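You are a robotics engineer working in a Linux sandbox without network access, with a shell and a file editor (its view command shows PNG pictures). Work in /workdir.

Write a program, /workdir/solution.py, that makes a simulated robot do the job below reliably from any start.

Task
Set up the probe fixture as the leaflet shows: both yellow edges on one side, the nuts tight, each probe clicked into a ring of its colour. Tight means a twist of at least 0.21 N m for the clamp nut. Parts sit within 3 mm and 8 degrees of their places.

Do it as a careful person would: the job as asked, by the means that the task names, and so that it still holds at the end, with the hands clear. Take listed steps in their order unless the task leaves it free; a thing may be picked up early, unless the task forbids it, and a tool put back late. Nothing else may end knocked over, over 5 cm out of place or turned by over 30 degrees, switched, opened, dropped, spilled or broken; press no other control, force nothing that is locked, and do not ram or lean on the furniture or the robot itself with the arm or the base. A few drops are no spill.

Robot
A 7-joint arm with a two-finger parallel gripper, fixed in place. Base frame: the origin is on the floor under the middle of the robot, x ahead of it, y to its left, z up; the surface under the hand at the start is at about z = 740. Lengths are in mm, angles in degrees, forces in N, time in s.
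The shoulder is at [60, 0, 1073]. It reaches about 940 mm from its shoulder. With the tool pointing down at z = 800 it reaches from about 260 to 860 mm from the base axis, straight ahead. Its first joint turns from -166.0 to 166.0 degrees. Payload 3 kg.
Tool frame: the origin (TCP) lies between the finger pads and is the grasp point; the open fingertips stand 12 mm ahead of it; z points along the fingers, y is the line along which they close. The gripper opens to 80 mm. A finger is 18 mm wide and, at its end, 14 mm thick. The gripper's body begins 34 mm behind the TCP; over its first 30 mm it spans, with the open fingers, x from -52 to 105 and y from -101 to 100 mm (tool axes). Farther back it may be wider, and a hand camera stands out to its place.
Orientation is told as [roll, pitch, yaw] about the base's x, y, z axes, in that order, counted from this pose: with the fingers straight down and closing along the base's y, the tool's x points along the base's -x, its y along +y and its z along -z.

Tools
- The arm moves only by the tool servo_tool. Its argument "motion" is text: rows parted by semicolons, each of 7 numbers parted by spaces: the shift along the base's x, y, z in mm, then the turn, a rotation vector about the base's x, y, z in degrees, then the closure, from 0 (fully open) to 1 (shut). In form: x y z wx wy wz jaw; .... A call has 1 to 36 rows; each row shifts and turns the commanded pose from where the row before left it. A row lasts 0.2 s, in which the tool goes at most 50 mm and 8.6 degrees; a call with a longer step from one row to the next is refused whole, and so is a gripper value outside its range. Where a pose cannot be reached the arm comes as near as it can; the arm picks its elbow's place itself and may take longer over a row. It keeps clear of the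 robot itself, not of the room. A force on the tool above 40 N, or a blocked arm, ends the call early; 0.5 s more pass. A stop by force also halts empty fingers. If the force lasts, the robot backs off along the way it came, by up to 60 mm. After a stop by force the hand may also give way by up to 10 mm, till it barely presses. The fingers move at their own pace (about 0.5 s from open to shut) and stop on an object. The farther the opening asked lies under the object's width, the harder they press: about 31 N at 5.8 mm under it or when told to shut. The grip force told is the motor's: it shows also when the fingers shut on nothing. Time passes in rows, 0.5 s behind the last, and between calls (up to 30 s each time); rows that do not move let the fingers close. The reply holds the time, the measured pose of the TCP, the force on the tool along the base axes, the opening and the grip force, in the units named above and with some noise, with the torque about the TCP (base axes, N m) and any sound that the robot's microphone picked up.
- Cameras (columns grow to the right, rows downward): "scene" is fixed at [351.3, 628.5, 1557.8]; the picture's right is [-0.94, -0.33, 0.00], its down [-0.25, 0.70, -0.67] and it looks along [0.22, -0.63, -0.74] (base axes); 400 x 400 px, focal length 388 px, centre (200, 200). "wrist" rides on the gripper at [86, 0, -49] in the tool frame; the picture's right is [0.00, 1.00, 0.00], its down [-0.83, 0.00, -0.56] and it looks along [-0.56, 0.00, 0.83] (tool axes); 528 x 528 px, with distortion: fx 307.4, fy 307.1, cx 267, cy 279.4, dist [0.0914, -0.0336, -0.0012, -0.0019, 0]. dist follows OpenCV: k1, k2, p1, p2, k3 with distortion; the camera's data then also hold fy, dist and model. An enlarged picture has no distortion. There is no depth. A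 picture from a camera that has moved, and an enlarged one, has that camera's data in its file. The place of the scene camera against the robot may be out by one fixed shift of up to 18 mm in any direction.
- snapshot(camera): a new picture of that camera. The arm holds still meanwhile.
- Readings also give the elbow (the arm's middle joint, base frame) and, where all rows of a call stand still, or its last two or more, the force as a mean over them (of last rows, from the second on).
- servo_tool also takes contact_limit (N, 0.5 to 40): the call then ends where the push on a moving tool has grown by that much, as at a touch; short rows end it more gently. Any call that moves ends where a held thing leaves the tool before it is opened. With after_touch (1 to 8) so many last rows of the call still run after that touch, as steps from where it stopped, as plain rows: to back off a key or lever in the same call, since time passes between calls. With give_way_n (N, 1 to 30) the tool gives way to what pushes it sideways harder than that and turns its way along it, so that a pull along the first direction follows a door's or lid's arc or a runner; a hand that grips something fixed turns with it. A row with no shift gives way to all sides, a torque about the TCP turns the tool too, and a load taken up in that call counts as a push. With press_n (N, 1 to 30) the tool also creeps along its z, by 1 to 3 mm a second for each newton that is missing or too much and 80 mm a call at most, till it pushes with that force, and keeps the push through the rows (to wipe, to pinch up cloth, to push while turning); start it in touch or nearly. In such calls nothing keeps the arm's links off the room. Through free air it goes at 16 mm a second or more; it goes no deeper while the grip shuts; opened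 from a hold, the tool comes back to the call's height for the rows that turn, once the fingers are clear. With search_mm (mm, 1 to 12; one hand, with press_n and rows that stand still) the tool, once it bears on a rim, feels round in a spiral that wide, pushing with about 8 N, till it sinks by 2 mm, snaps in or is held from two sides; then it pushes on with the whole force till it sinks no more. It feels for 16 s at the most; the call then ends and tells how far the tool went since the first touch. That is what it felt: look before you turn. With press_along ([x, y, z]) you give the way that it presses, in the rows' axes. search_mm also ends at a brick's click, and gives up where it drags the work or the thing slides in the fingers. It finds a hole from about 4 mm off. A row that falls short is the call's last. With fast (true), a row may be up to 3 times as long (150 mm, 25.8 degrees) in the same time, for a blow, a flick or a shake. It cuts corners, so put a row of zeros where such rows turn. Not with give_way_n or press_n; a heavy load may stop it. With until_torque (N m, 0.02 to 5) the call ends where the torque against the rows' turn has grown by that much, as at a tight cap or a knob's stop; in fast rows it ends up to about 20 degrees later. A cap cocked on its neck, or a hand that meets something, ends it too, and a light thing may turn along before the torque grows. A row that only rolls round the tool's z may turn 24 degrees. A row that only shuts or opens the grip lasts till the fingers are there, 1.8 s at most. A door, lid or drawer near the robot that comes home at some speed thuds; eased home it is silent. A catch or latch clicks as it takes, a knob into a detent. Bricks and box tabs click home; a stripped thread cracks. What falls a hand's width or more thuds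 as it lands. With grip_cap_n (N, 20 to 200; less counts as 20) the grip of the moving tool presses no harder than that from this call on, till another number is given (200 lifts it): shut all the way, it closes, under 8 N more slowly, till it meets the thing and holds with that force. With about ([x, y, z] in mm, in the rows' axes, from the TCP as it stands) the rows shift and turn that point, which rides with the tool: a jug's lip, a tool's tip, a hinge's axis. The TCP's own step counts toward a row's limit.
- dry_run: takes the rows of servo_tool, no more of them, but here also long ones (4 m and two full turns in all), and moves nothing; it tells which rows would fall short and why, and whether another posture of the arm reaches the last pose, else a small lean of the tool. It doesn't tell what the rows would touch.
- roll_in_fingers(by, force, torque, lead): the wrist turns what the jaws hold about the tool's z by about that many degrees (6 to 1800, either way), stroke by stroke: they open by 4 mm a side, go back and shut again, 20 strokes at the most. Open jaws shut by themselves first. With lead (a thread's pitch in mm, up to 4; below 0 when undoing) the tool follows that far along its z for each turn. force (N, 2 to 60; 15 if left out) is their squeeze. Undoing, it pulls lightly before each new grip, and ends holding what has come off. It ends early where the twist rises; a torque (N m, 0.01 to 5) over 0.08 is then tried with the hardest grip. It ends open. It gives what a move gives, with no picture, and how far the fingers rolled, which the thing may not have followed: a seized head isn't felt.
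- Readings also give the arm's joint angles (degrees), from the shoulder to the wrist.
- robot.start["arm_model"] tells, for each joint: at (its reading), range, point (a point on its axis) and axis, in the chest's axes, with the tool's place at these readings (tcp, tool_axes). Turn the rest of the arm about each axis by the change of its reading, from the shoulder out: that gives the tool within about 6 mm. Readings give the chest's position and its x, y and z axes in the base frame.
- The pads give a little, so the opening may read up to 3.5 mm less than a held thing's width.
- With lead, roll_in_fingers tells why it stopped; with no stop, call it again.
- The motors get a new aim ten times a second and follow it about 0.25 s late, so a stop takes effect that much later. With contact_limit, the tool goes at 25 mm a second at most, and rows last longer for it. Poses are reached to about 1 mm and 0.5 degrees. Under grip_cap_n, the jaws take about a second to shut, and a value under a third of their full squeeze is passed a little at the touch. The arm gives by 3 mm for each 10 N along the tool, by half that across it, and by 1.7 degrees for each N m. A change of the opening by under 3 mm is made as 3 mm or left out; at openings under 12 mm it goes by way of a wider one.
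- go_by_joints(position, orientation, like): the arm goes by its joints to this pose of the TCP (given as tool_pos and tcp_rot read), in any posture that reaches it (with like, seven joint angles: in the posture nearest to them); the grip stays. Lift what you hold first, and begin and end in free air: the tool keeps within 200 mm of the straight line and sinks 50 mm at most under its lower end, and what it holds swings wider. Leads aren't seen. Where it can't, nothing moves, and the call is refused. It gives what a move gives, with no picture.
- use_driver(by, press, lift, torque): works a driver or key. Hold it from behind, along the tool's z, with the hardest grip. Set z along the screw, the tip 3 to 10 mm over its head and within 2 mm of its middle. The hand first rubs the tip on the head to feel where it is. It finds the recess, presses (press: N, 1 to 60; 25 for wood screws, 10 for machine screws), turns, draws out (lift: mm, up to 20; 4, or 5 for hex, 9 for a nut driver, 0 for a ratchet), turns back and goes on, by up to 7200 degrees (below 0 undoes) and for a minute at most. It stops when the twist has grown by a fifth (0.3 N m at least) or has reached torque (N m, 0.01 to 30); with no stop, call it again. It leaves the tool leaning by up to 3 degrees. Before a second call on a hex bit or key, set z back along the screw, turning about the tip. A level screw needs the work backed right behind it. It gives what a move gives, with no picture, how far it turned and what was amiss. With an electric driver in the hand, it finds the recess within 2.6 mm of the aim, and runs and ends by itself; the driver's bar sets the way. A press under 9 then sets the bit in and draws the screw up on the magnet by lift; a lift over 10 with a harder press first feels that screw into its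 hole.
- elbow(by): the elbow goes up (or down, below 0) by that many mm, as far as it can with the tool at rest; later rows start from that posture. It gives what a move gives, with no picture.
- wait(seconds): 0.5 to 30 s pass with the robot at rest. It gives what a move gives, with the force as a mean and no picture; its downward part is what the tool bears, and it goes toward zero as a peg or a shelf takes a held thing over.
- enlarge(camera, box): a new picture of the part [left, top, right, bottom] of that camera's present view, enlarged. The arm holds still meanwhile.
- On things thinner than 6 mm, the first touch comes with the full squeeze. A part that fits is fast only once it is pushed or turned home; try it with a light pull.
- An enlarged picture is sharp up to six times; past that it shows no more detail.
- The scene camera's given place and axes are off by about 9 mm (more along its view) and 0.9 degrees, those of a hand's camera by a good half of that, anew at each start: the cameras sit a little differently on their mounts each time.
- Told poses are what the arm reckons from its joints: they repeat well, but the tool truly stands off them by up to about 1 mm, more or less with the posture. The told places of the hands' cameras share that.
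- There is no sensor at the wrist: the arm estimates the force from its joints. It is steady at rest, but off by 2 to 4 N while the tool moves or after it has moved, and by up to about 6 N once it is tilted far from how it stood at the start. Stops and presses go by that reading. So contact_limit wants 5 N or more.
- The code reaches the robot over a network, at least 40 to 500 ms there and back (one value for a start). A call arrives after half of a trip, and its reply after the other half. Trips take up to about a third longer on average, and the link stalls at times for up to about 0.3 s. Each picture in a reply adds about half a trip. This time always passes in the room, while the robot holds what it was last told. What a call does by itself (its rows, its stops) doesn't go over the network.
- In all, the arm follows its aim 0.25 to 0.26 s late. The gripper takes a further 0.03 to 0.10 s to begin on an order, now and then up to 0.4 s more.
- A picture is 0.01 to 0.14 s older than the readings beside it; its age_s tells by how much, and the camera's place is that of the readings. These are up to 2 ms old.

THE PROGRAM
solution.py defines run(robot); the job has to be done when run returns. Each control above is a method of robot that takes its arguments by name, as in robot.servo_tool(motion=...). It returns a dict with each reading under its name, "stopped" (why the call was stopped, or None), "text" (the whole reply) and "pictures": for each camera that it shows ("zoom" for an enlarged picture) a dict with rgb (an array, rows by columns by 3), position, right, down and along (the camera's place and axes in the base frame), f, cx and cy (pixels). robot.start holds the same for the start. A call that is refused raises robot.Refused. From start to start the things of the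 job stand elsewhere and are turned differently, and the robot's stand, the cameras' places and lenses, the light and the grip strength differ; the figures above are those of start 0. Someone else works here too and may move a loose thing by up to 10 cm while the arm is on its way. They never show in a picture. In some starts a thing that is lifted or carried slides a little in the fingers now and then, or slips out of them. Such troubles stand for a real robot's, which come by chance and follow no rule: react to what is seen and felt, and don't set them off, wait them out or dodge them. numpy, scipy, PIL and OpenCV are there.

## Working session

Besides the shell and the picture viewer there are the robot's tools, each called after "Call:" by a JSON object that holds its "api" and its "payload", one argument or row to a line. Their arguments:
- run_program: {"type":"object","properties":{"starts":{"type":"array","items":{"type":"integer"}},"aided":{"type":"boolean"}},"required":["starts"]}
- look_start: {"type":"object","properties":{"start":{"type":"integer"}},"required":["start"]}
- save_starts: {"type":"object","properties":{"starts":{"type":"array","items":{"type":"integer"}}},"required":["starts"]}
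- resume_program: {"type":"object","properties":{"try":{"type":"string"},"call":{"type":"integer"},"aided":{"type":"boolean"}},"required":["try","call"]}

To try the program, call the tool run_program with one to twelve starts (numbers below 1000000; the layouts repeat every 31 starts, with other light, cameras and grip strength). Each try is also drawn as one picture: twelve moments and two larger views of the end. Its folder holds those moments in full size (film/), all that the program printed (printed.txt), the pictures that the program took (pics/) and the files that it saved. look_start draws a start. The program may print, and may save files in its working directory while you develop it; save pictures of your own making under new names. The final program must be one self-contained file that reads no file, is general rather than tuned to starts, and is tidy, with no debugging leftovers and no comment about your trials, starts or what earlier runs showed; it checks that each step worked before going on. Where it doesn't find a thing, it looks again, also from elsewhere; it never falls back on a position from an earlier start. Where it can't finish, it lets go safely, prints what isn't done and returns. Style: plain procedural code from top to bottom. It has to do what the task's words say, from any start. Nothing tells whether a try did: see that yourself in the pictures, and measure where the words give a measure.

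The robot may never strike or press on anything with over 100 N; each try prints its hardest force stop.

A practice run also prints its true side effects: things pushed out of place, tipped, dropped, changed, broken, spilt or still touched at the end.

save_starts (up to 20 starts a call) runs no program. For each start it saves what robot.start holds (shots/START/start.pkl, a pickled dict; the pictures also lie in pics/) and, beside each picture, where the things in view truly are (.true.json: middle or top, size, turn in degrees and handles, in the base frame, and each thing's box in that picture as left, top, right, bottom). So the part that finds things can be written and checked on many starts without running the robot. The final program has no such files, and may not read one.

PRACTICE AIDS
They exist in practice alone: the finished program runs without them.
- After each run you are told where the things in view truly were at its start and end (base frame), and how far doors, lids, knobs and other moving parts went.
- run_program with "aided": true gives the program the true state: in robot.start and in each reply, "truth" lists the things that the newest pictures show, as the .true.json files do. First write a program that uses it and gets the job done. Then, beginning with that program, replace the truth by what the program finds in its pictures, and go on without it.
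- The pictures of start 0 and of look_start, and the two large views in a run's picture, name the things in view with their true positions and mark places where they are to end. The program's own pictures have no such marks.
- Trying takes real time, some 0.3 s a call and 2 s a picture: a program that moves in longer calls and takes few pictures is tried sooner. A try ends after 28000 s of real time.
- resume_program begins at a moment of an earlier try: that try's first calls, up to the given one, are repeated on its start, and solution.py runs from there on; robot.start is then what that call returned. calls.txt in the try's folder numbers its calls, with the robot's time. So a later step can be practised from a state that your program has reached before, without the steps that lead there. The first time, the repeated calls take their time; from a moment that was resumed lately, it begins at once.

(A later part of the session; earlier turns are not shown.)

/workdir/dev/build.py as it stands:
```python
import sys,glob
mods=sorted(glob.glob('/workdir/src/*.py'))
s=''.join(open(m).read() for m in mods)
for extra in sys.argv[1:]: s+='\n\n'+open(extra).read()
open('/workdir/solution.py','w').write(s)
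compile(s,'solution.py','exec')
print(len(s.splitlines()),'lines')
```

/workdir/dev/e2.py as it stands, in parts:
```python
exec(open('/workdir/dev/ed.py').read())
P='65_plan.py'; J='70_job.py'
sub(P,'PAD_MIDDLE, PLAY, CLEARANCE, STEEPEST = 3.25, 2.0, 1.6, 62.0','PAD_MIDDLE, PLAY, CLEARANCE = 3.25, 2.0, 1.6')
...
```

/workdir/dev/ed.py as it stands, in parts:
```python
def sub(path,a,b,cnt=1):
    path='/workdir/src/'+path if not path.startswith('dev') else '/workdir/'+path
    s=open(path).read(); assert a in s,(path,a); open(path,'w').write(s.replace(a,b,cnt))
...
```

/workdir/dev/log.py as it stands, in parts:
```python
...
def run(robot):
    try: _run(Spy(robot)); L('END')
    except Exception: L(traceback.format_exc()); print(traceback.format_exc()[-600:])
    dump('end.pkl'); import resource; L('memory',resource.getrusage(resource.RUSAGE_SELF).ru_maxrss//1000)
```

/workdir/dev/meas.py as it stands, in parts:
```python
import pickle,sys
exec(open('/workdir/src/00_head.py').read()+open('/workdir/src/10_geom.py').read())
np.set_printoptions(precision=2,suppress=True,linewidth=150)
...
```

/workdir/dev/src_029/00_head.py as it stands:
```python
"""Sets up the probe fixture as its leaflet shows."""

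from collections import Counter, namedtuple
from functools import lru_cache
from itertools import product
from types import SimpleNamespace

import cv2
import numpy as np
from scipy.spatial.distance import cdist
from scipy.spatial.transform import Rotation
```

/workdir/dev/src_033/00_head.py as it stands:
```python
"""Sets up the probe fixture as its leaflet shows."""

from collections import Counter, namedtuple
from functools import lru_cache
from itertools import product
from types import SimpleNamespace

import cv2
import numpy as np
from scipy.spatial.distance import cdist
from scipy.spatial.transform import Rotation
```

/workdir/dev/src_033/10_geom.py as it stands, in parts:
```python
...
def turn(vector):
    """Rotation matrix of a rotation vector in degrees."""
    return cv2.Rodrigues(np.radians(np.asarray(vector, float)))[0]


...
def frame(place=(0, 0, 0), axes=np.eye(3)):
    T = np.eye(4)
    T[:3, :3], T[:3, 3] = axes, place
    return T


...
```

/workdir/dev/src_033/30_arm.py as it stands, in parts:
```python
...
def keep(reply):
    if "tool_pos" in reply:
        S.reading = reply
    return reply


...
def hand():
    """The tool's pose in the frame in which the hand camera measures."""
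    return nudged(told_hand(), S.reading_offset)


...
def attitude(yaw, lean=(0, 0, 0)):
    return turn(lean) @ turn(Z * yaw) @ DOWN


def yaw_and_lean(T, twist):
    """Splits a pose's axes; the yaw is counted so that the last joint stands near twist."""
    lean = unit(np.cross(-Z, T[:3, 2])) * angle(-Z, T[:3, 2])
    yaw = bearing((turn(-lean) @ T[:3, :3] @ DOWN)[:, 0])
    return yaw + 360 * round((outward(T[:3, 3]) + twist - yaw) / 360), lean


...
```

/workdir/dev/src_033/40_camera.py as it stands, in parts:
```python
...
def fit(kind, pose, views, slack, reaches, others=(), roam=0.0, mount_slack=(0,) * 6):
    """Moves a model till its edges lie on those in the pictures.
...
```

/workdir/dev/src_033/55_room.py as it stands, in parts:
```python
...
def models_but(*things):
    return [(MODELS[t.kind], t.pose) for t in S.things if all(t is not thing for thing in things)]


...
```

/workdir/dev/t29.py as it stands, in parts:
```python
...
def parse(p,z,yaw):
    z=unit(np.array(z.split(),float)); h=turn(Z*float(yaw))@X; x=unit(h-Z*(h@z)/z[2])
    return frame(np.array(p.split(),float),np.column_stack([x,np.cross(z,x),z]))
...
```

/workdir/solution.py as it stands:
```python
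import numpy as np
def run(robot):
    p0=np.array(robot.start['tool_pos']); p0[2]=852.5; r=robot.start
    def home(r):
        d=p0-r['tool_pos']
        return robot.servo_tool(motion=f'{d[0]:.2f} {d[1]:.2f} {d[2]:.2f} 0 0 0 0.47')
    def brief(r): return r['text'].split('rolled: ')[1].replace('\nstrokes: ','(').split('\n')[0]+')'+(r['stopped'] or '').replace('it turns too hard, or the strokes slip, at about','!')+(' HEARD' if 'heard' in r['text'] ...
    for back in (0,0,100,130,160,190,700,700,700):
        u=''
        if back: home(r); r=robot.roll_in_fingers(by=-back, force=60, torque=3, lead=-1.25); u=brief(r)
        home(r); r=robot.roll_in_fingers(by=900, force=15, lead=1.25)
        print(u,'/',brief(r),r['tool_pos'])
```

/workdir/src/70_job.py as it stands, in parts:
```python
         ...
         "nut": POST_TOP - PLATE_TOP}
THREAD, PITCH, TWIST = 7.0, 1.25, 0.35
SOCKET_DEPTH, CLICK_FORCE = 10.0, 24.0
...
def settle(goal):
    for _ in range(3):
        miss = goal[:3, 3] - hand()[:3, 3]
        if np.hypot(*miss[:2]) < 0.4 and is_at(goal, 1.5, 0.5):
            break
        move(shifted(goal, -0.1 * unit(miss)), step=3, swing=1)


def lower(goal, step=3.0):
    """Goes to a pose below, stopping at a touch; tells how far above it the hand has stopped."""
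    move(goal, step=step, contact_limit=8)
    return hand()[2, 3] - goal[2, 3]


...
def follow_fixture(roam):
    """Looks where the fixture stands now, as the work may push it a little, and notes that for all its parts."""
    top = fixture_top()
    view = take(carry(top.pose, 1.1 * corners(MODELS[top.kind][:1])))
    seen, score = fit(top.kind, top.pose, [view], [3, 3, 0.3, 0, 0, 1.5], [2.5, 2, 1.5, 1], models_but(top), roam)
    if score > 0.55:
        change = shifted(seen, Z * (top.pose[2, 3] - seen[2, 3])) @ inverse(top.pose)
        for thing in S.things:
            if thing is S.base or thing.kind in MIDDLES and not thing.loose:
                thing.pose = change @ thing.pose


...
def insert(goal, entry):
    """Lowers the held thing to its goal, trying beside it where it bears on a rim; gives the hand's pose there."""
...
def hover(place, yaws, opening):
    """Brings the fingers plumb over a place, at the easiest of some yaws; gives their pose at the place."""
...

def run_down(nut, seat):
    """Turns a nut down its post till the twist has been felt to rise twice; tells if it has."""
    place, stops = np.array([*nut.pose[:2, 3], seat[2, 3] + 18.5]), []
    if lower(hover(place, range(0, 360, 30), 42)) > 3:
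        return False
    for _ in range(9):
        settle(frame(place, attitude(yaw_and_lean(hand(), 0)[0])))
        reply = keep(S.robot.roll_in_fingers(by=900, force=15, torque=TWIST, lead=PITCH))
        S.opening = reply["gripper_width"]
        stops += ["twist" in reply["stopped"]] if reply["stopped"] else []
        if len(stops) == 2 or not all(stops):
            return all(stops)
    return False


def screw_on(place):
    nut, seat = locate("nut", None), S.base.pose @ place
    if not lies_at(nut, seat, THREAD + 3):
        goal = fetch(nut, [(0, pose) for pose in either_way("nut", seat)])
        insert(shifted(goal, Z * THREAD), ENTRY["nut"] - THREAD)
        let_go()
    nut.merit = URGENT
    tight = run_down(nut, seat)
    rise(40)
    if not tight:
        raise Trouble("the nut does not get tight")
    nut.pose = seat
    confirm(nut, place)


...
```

```bash
cd /workdir && ls runs/048_start8 runs/047_start6; cat runs/047_start6/printed.txt | head -30; tail -5 runs/048_start8/calls.txt; grep -h "roll_in" runs/045_*/log.txt | cut -c1-330 | head -20
```

```text
runs/047_start6:
calls.txt
film
film.png
printed.txt
solution.py

runs/048_start8:
calls.txt
film
film.png
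printed.txt
solution.py
 / 16.0(3)! 0.43 N m [620.1, 12.2, 852.1]
 / 58.0(4)! 0.53 N m [620.3, 12.1, 852.1]
-100.0(2) / 122.0(4)! 0.48 N m [620.0, 11.8, 852.6]
-130.0(2) / 166.0(4)! 0.52 N m [619.8, 12.1, 852.0]
-160.0(2) / 190.0(4)! 0.53 N m [619.7, 12.5, 852.4]
-190.0(3) / 239.0(5)! 0.61 N m [619.4, 12.4, 852.3]
-700.0(5) / 726.0(7)! 0.50 N m [619.0, 12.9, 850.2]
-700.0(6) / 731.0(7)! 0.62 N m [618.9, 12.8, 849.0]
-700.0(5) / 727.0(7)! 0.58 N m [619.4, 12.5, 851.1]
289 1120.3 s roll_in_fingers
290 1121.2 s servo_tool
291 1183.3 s roll_in_fingers
292 1184.1 s servo_tool
293 1247.6 s roll_in_fingers
[256]    roll_in_fingers {'by': 900, 'force': 15, 'torque': 0.35, 'lead': 1.25} z 850.1 F [-0.9, 0.4, -0.7] w 42.6 mean force: [-0.61, 0.5, -0.7] | fingers rolled: 900.0 | strokes: 6
[259]    roll_in_fingers {'by': 900, 'force': 15, 'torque': 0.35, 'lead': 1.25} z 849.2 F [-0.7, -1.2, -0.9] w 40.7 mean force: [-0.72, -1.29, -0.81] | fingers rolled: 900.0 | strokes: 6
[263]    roll_in_fingers {'by': 900, 'force': 15, 'torque': 0.35, 'lead': 1.25} z 849.6 F [-0.7, -0.7, -0.9] w 40.2 mean force: [-0.6, -0.76, -1.05] | fingers rolled: 396.0 | strokes: 4 | stopped: the twist at the wrist rose to the torque asked for
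[267]    roll_in_fingers {'by': 900, 'force': 15, 'torque': 0.35, 'lead': 1.25} z 854.6 F [0.0, -1.4, -0.3] w 41.2 mean force: [-0.1, -1.42, -0.38] | fingers rolled: 506.0 | strokes: 5 | stopped: the twist at the wrist rose to the torque asked for
[345]    roll_in_fingers {'by': 900, 'force': 15, 'torque': 0.35, 'lead': 1.25} z 848.0 F [-0.4, -0.9, 0.5] w 40.7 mean force: [-0.62, -0.97, 0.57] | fingers rolled: 900.0 | strokes: 6
[347]    roll_in_fingers {'by': 900, 'force': 15, 'torque': 0.35, 'lead': 1.25} z 848.1 F [-1.3, -0.8, -0.5] w 40.7 mean force: [-0.98, -0.52, -0.46] | fingers rolled: 900.0 | strokes: 6
[351]    roll_in_fingers {'by': 900, 'force': 15, 'torque': 0.35, 'lead': 1.25} z 850.7 F [-0.4, -0.1, -1.1] w 40.0 mean force: [-0.33, -0.19, -1.07] | fingers rolled: 386.0 | strokes: 4 | stopped: the twist at the wrist rose to the torque asked for
[353]    roll_in_fingers {'by': 900, 'force': 15, 'torque': 0.35, 'lead': 1.25} z 852.2 F [-0.3, -0.3, -0.9] w 40.7 mean force: [-0.39, -0.26, -0.86] | fingers rolled: 285.0 | strokes: 4 | stopped: the twist at the wrist rose to the torque asked for
[231]    roll_in_fingers {'by': 900, 'force': 15, 'torque': 0.35, 'lead': 1.25} z 849.3 F [-1.5, 0.4, 0.2] w 43.2 mean force: [-1.23, 0.48, 0.46] | fingers rolled: 900.0 | strokes: 6
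[234]    roll_in_fingers {'by': 900, 'force': 15, 'torque': 0.35, 'lead': 1.25} z 849.1 F [0.6, 0.0, 2.4] w 41.6 mean force: [0.35, 0.14, 1.59] | fingers rolled: 900.0 | strokes: 6
[236]    roll_in_fingers {'by': 900, 'force': 15, 'torque': 0.35, 'lead': 1.25} z 851.8 F [0.1, 0.7, 0.6] w 40.2 mean force: [0.11, 0.76, 0.63] | fingers rolled: 394.0 | strokes: 5 | stopped: the twist at the wrist rose to the torque asked for
[238]    roll_in_fingers {'by': 900, 'force': 15, 'torque': 0.35, 'lead': 1.25} z 856.2 F [-0.4, 1.0, 2.5] w 40.4 mean force: [-0.32, 0.92, 2.42] | fingers rolled: 766.0 | strokes: 9 | stopped: the twist at the wrist rose to the torque asked for
[274]    roll_in_fingers {'by': 900, 'force': 15, 'torque': 0.35, 'lead': 1.25} z 848.8 F [-0.7, 0.0, 0.5] w 40.8 mean force: [-0.56, 0.06, 0.44] | fingers rolled: 900.0 | strokes: 6
[276]    roll_in_fingers {'by': 900, 'force': 15, 'torque': 0.35, 'lead': 1.25} z 847.9 F [-1.1, 0.7, -0.2] w 40.6 mean force: [-1.05, 0.66, -0.21] | fingers rolled: 900.0 | strokes: 6
[280]    roll_in_fingers {'by': 900, 'force': 15, 'torque': 0.35, 'lead': 1.25} z 850.4 F [-1.4, 0.5, 1.5] w 40.6 mean force: [-1.02, 0.44, 1.39] | fingers rolled: 373.0 | strokes: 5 | stopped: the twist at the wrist rose to the torque asked for
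[282]    roll_in_fingers {'by': 900, 'force': 15, 'torque': 0.35, 'lead': 1.25} z 856.6 F [-1.5, -0.2, 2.3] w 40.4 mean force: [-1.14, 0.06, 1.61] | fingers rolled: 900.0 | strokes: 7
[284]    roll_in_fingers {'by': 900, 'force': 15, 'torque': 0.35, 'lead': 1.25} z 858.2 F [0.9, 0.2, 0.9] w 41.0 mean force: [0.19, -0.37, 0.79] | fingers rolled: 821.0 | strokes: 7
[287]    roll_in_fingers {'by': 900, 'force': 15, 'torque': 0.35, 'lead': 1.25} z 851.4 F [-0.5, 0.6, 1.5] w 0.0 mean force: [-0.48, 0.62, 1.56] | fingers rolled: 77.0 | strokes: 2 | stopped: the grip shut on nothing
[339]    roll_in_fingers {'by': 900, 'force': 15, 'torque': 0.35, 'lead': 1.25} z 853.7 F [-0.4, -0.7, 1.0] w 42.4 mean force: [-0.55, -0.71, 1.06] | stops so far: 1, the hardest at 40 N | fingers rolled: 195.0 | strokes: 4 | stopped: the twist at the wrist rose to the torque asked for
[343]    roll_in_fingers {'by': 900, 'force': 15, 'torque': 0.35, 'lead': 1.25} z 856.6 F [0.2, 0.8, 0.9] w 40.0 mean force: [0.11, 0.79, 1.15] | stops so far: 1, the hardest at 40 N | fingers rolled: 779.0 | strokes: 7
```

```bash
cd /workdir && python - <<'EOF'
import sys; sys.path.insert(0,'dev')
from ed import *
sub('00_head.py','from collections import','import re\nfrom collections import')
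sub('70_job.py','THREAD, PITCH, TWIST = 7.0, 1.25, 0.35','THREAD, PITCH, TWIST = 7.0, 1.25, 0.3')
s=open('src/70_job.py').read()
a=s.index('def run_down'); b=s.index('def screw_on')
s=s[:a]+'''def run_down(nut, seat):
    """Turns a nut down its post till it has resisted with the full twist twice running; tells if it has."""
    place, twists = np.array([*nut.pose[:2, 3], seat[2, 3] + 18.5]), [0.0]
    if lower(hover(place, range(0, 360, 30), 42)) > 3:
        return False
    for _ in range(9):
        settle(frame(place, attitude(yaw_and_lean(hand(), 0)[0])))
        reply = keep(S.robot.roll_in_fingers(by=900, force=15, lead=PITCH))
        S.opening = reply["gripper_width"]
        felt = re.search(r"([\\d.]+) N m", reply["stopped"] or "0 N m")
        if not felt:
            return False
        twists.append(float(felt[1]))
        if min(twists[-2:]) >= TWIST:
            return True
    return False


'''+s[b:]
open('src/70_job.py','w').write(s)
sub('70_job.py','''    seen, score = fit(top.kind, top.pose, [view], [3, 3, 0.3, 0, 0, 1.5], [2.5, 2, 1.5, 1], models_but(top), roam)
    if score > 0.55:''','''    terms = [view], [3, 3, 0.3, 0, 0, 1.5], [2.5, 2, 1.5, 1], models_but(top), roam
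    fits = [fit(top.kind, top.pose @ frame(axes=turn(Z * yaw)), *terms) for yaw in (0, -roam / 4, roam / 4)]
    seen, score = max(fits, key=lambda item: item[1])
    if score > 0.55:''')
EOF
awk 'length>120{print FILENAME": "FNR}' src/*.py; cat src/40_camera.py; cat dev/tr.sh
```

```text
# ---------------------------------------------------------------- the hand camera

MOUNT = frame((86.0, 0.0, -48.6), np.column_stack([Y, turn(Y * -34.22) @ -X, turn(Y * -34.22) @ Z]))


def make_view(picture):
    axes = Rotation.from_matrix(np.column_stack([picture[k] for k in ("right", "down", "along")]))
    image = cv2.GaussianBlur(picture["rgb"].astype(np.float32), (0, 0), 0.9)
    told = frame(picture["position"], axes.as_matrix()) @ frame(-Z * S.told_ahead)
    centre = np.subtract([picture["cx"], picture["cy"]], 0.5)
    return SimpleNamespace(image=image, told=told, f=picture["f"], centre=centre,
                           opening=S.reading["gripper_width"], told_hand=told_hand())


def camera(view):
    return view.told @ S.mount_error


def hand_in(view):
    return view.told @ inverse(MOUNT)


def project(view, points):
    q = carry(inverse(camera(view)), points)
    return q[..., :2] / np.maximum(q[..., 2:], 1.0) * view.f + view.centre


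def in_picture(view, pixels, border=2.0):
    return ((pixels > border) & (pixels < len(view.image) - 1 - border)).all(-1)


def sample(image, pixels):
    return cv2.remap(image, np.asarray(pixels, np.float32), None, cv2.INTER_LINEAR,
                     borderMode=cv2.BORDER_REPLICATE)


def take(points=None):
    """An enlarged picture that holds the given points, or the whole field of the camera."""
    lens, size = S.lens, len(S.lens["rgb"])
    corner, side = np.zeros(2), size
    if points is not None:
        q = carry(inverse(hand() @ MOUNT @ S.mount_error), points)
        pixels = np.clip(q[:, :2] / np.maximum(q[:, 2:], 1.0) * lens["f"] + [lens["cx"], lens["cy"]], 0, size)
        side = np.clip(np.ptp(pixels, axis=0).max(), size / 6, size)
        corner = np.clip((pixels.min(0) + pixels.max(0) - side) / 2, 0, size - side)
    left, top, side = int(corner[0]), int(corner[1]), int(side)
    view = make_view(S.robot.enlarge(camera="wrist", box=[left, top, left + side, top + side])["pictures"]["zoom"])
    seen, told = hand_in(view), told_hand()
    S.reading_offset = np.concatenate([seen[:3, 3] - told[:3, 3], turn_between(told, seen)])
    return view


def around(place, radius):
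    return place + radius * np.vstack([np.eye(3), -np.eye(3), unit([[s, t, 0] for s in SIDES for t in SIDES])])


def viewpoint(place, distance, heading, slant, off_fingers):
    """The hand's pose for looking at a place along a heading, slant degrees off the plumb line."""
    axes = turn(Z * heading) @ turn(Y * (off_fingers - slant)) @ DOWN
    ray = turn(Y * -off_fingers) @ Z
    return frame(place - axes @ (MOUNT[:3, 3] + distance * ray), axes)


# ---------------------------------------------------------------- fitting models to pictures

def covered(models, eye, points):
    """Which points are hidden from an eye by some models, each with its pose."""
    lost = np.zeros(len(points), bool)
    for solids, pose in models:
        back = inverse(pose)
        lost |= hidden(solids, carry(back, eye), carry(back, points), -0.3 if solids[0].colour else 0.7)
    return lost


def unobstructed(view, points, others):
    """Which points the camera sees past the fingers and the other things."""
    return ~covered([(finger_solids(view.opening), hand_in(view))] + others, camera(view)[:3, 3], points)


def contrast(change, colour):
    """A change of colour, in which a change of hue counts for more than mere shading."""
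    colour = colour + 8
    shading = colour * (np.sum(change * colour, -1) / np.sum(colour * colour, -1))[..., None]
    return shading + 3 * (change - shading)


def edge_maps(image):
    """Twelve maps of how strongly edges of each direction show in a picture."""
    down, right = (contrast(cv2.Sobel(image, cv2.CV_32F, k, 1 - k) / 4, image) for k in (0, 1))
    cos2, sin2 = np.sum(down ** 2 - right ** 2, -1), np.sum(2 * down * right, -1)
    power = np.hypot(cos2, sin2) + 1e-6
    strength = power / (power + 16.0 ** 2)
    agree = [np.maximum((cos2 * np.cos(a) + sin2 * np.sin(a)) / power, 0) for a in np.arange(12) * np.pi / 6]
    return [(strength * a ** 2).astype(np.float32) for a in agree]


def edge_bin(along):
    """Which of the twelve maps holds edges that run this way (rows, columns)."""
    return np.round(np.arctan2(along[:, 0], -along[:, 1]) * 12 / np.pi).astype(int) % 12


def best_shift(view, pixels, along, roam):
    """The shift of an outline, up to roam pixels, that lays it best on the picture's edges."""
    shrink = min(1.0, 8 / roam)
    small = cv2.resize(view.image, None, fx=shrink, fy=shrink, interpolation=cv2.INTER_AREA)
    cells = np.round((pixels[:, ::-1] + 0.5) * shrink - 0.5).astype(int).clip(0, len(small) - 1)
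    maps = np.pad(np.array(edge_maps(small)), ((0, 0), (8, 8), (8, 8)))
    score = sum(maps[k, i:i + 17, j:j + 17] for k, (i, j) in zip(edge_bin(along[:, ::-1]), cells))
    away = np.hypot(*np.mgrid[-8:9, -8:9]) / (roam * shrink)
    score = cv2.GaussianBlur(score, (0, 0), 0.7) * (1 - 0.15 * away ** 2) * (away < 1.2)
    return (np.array(np.unravel_index(score.argmax(), score.shape))[::-1] - 8) / shrink


def match_edges(view, solids, pose, reach, others, roam):
    """Seeks the picture's edge within reach (mm) of each edge point of a model.

    The whole outline is first shifted by up to roam (mm). Gives the points, the normals of the planes
    through the lens and the edges found, and how clear each edge is, from 0 to 1.
    """
    eye = camera(view)[:3, 3]
    size = max(2 * s.half.max() for s in solids)
    points, ways = visible_edges(solids, carry(inverse(pose), eye), np.clip(size / 35, 1.0, 4.0))
    world = carry(pose, points)
    scale = view.f / np.linalg.norm(carry(pose, solids[0].middle) - eye)
    span = np.clip(reach * scale, 2.0, 45.0)
    pixels = project(view, world)
    seen = in_picture(view, pixels, 4) & (solids is MODELS["pads"] or unobstructed(view, world, others))
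    if seen.sum() < 8:
        return np.zeros((0, 3)), np.zeros((0, 3)), np.zeros(0)
    points, pixels = points[seen], pixels[seen]
    along = unit(project(view, carry(pose, points + 0.1 * ways[seen])) - pixels)
    if roam:
        pixels = pixels + best_shift(view, pixels, along, roam * scale)
    across = along[:, ::-1] * [1, -1]
    offsets = np.arange(-span - 5, span + 5.1, 0.5)
    line = pixels[:, None] + across[:, None] * offsets[:, None]
    profile = np.mean([sample(view.image, line + k * along[:, None]) for k in (-2, 0, 2)], 0)
    change, shading = profile[:, 10:-6] - profile[:, 6:-10], (profile[:, 16:] - profile[:, :-16]) / 4
    slope, crisp = (np.linalg.norm(contrast(c, profile[:, 8:-8]), axis=2) for c in (change, change - shading))
    offsets, crisp = offsets[8:-8], np.minimum(slope, 2.2 * crisp)
    peak = (slope[:, 1:-1] >= slope[:, 2:]) & (slope[:, 1:-1] > slope[:, :-2])
    merit = peak * np.minimum(crisp[:, 1:-1], 120) ** 0.75 * np.exp(-(offsets[1:-1] / span) ** 2)
    best, row = merit.argmax(1) + 1, np.arange(len(points))
    before, top, after = (slope[row, best + k] for k in (-1, 0, 1))
    offset = offsets[best] + 0.25 * np.clip((before - after) / np.minimum(before - 2 * top + after, -1e-6), -1, 1)
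    found = (pixels + across * offset[:, None] - view.centre) / view.f
    normals = unit(np.column_stack([across, -np.sum(across * found, 1)]))
    return points, normals, np.clip((crisp[row, best] - 5) / 14, 0, 1) * (merit.max(1) > 0)


def fit(kind, pose, views, slack, reaches, others=(), roam=0.0, mount_slack=(0,) * 6):
    """Moves a model till its edges lie on those in the pictures.

    slack tells how far the pose may be out: three shifts and three turns, in the world's axes
    or as a 6 x n matrix of ways to move. Gives the pose and the share of the edges that were met.
    """
    solids = MODELS[kind]
    middle = frame(solids[0].middle)
    pose = pose @ middle
    ways = np.diag(slack) if np.ndim(slack) == 1 else np.asarray(slack)
    count = ways.shape[1]
    mount_ways = np.diag(mount_slack)
    moved = np.zeros(count + 6)
    for reach in reaches:
        matches = [match_edges(view, solids, pose @ inverse(middle), reach, list(others), roam) for view in views]
        clear = np.concatenate([m[2] for m in matches])
        if len(clear) < 8:
            return pose @ inverse(middle), 0.0
        for bound in np.array([1, 0.3, 0, 0, 0]) * roam + 0.15 + reach / 4:
            misses, slopes = [], []
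            for view, (points, normals, _) in zip(views, matches):
                world, lens = carry(pose, points - middle[:3, 3]), camera(view)
                normals = normals @ lens[:3, :3].T
                misses.append(np.sum((world - lens[:3, 3]) * normals, 1))
                of_thing = np.hstack([normals, np.radians(np.cross(world - pose[:3, 3], normals))])
                of_lens = -np.hstack([normals @ lens[:3, :3],
                                      np.radians(np.cross(world - lens[:3, 3], normals)) @ lens[:3, :3]])
                slopes.append(np.hstack([of_thing @ ways, of_lens @ mount_ways]))
            miss, slope = np.concatenate(misses), np.vstack(slopes)
            weight = clear / (1 + (miss / bound) ** 2)
            step = -np.linalg.solve(slope.T @ (slope * weight[:, None]) + np.eye(count + 6),
                                    slope.T @ (miss * weight) + moved)
            moved += step
            pose = nudged(pose, ways @ step[:count])
            S.mount_error = S.mount_error @ nudged(np.eye(4), mount_ways @ step[count:])
        roam = 0.0
    grain = max(np.linalg.norm(pose[:3, 3] - view.told[:3, 3]) / view.f for view in views)
    met = np.minimum(2 * clear, 1) * np.exp(-(miss / (0.5 + 0.6 * grain)) ** 4)
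    return pose @ inverse(middle), float(met.mean())
for d in runs/$1_start*; do echo "== $d: $(grep -c '== done' $d/log.txt) steps, $(tail -n 1 $d/log.txt | cut -c1-60) $(cat $d/printed.txt)"; grep -E "TROUBLE|sink False|examine .* False|Traceback|Error|left the tool|thud" $d/log.txt | sed -E 's/ hand \[.*//; s/; the commanded.*//; s/ z\[.*//' | cut -c1-130; done
```

```bash
cd /workdir && python dev/build.py dev/log.py && python -c "import ast;ast.parse(open('solution.py').read())"
```

```text
2050 lines
```

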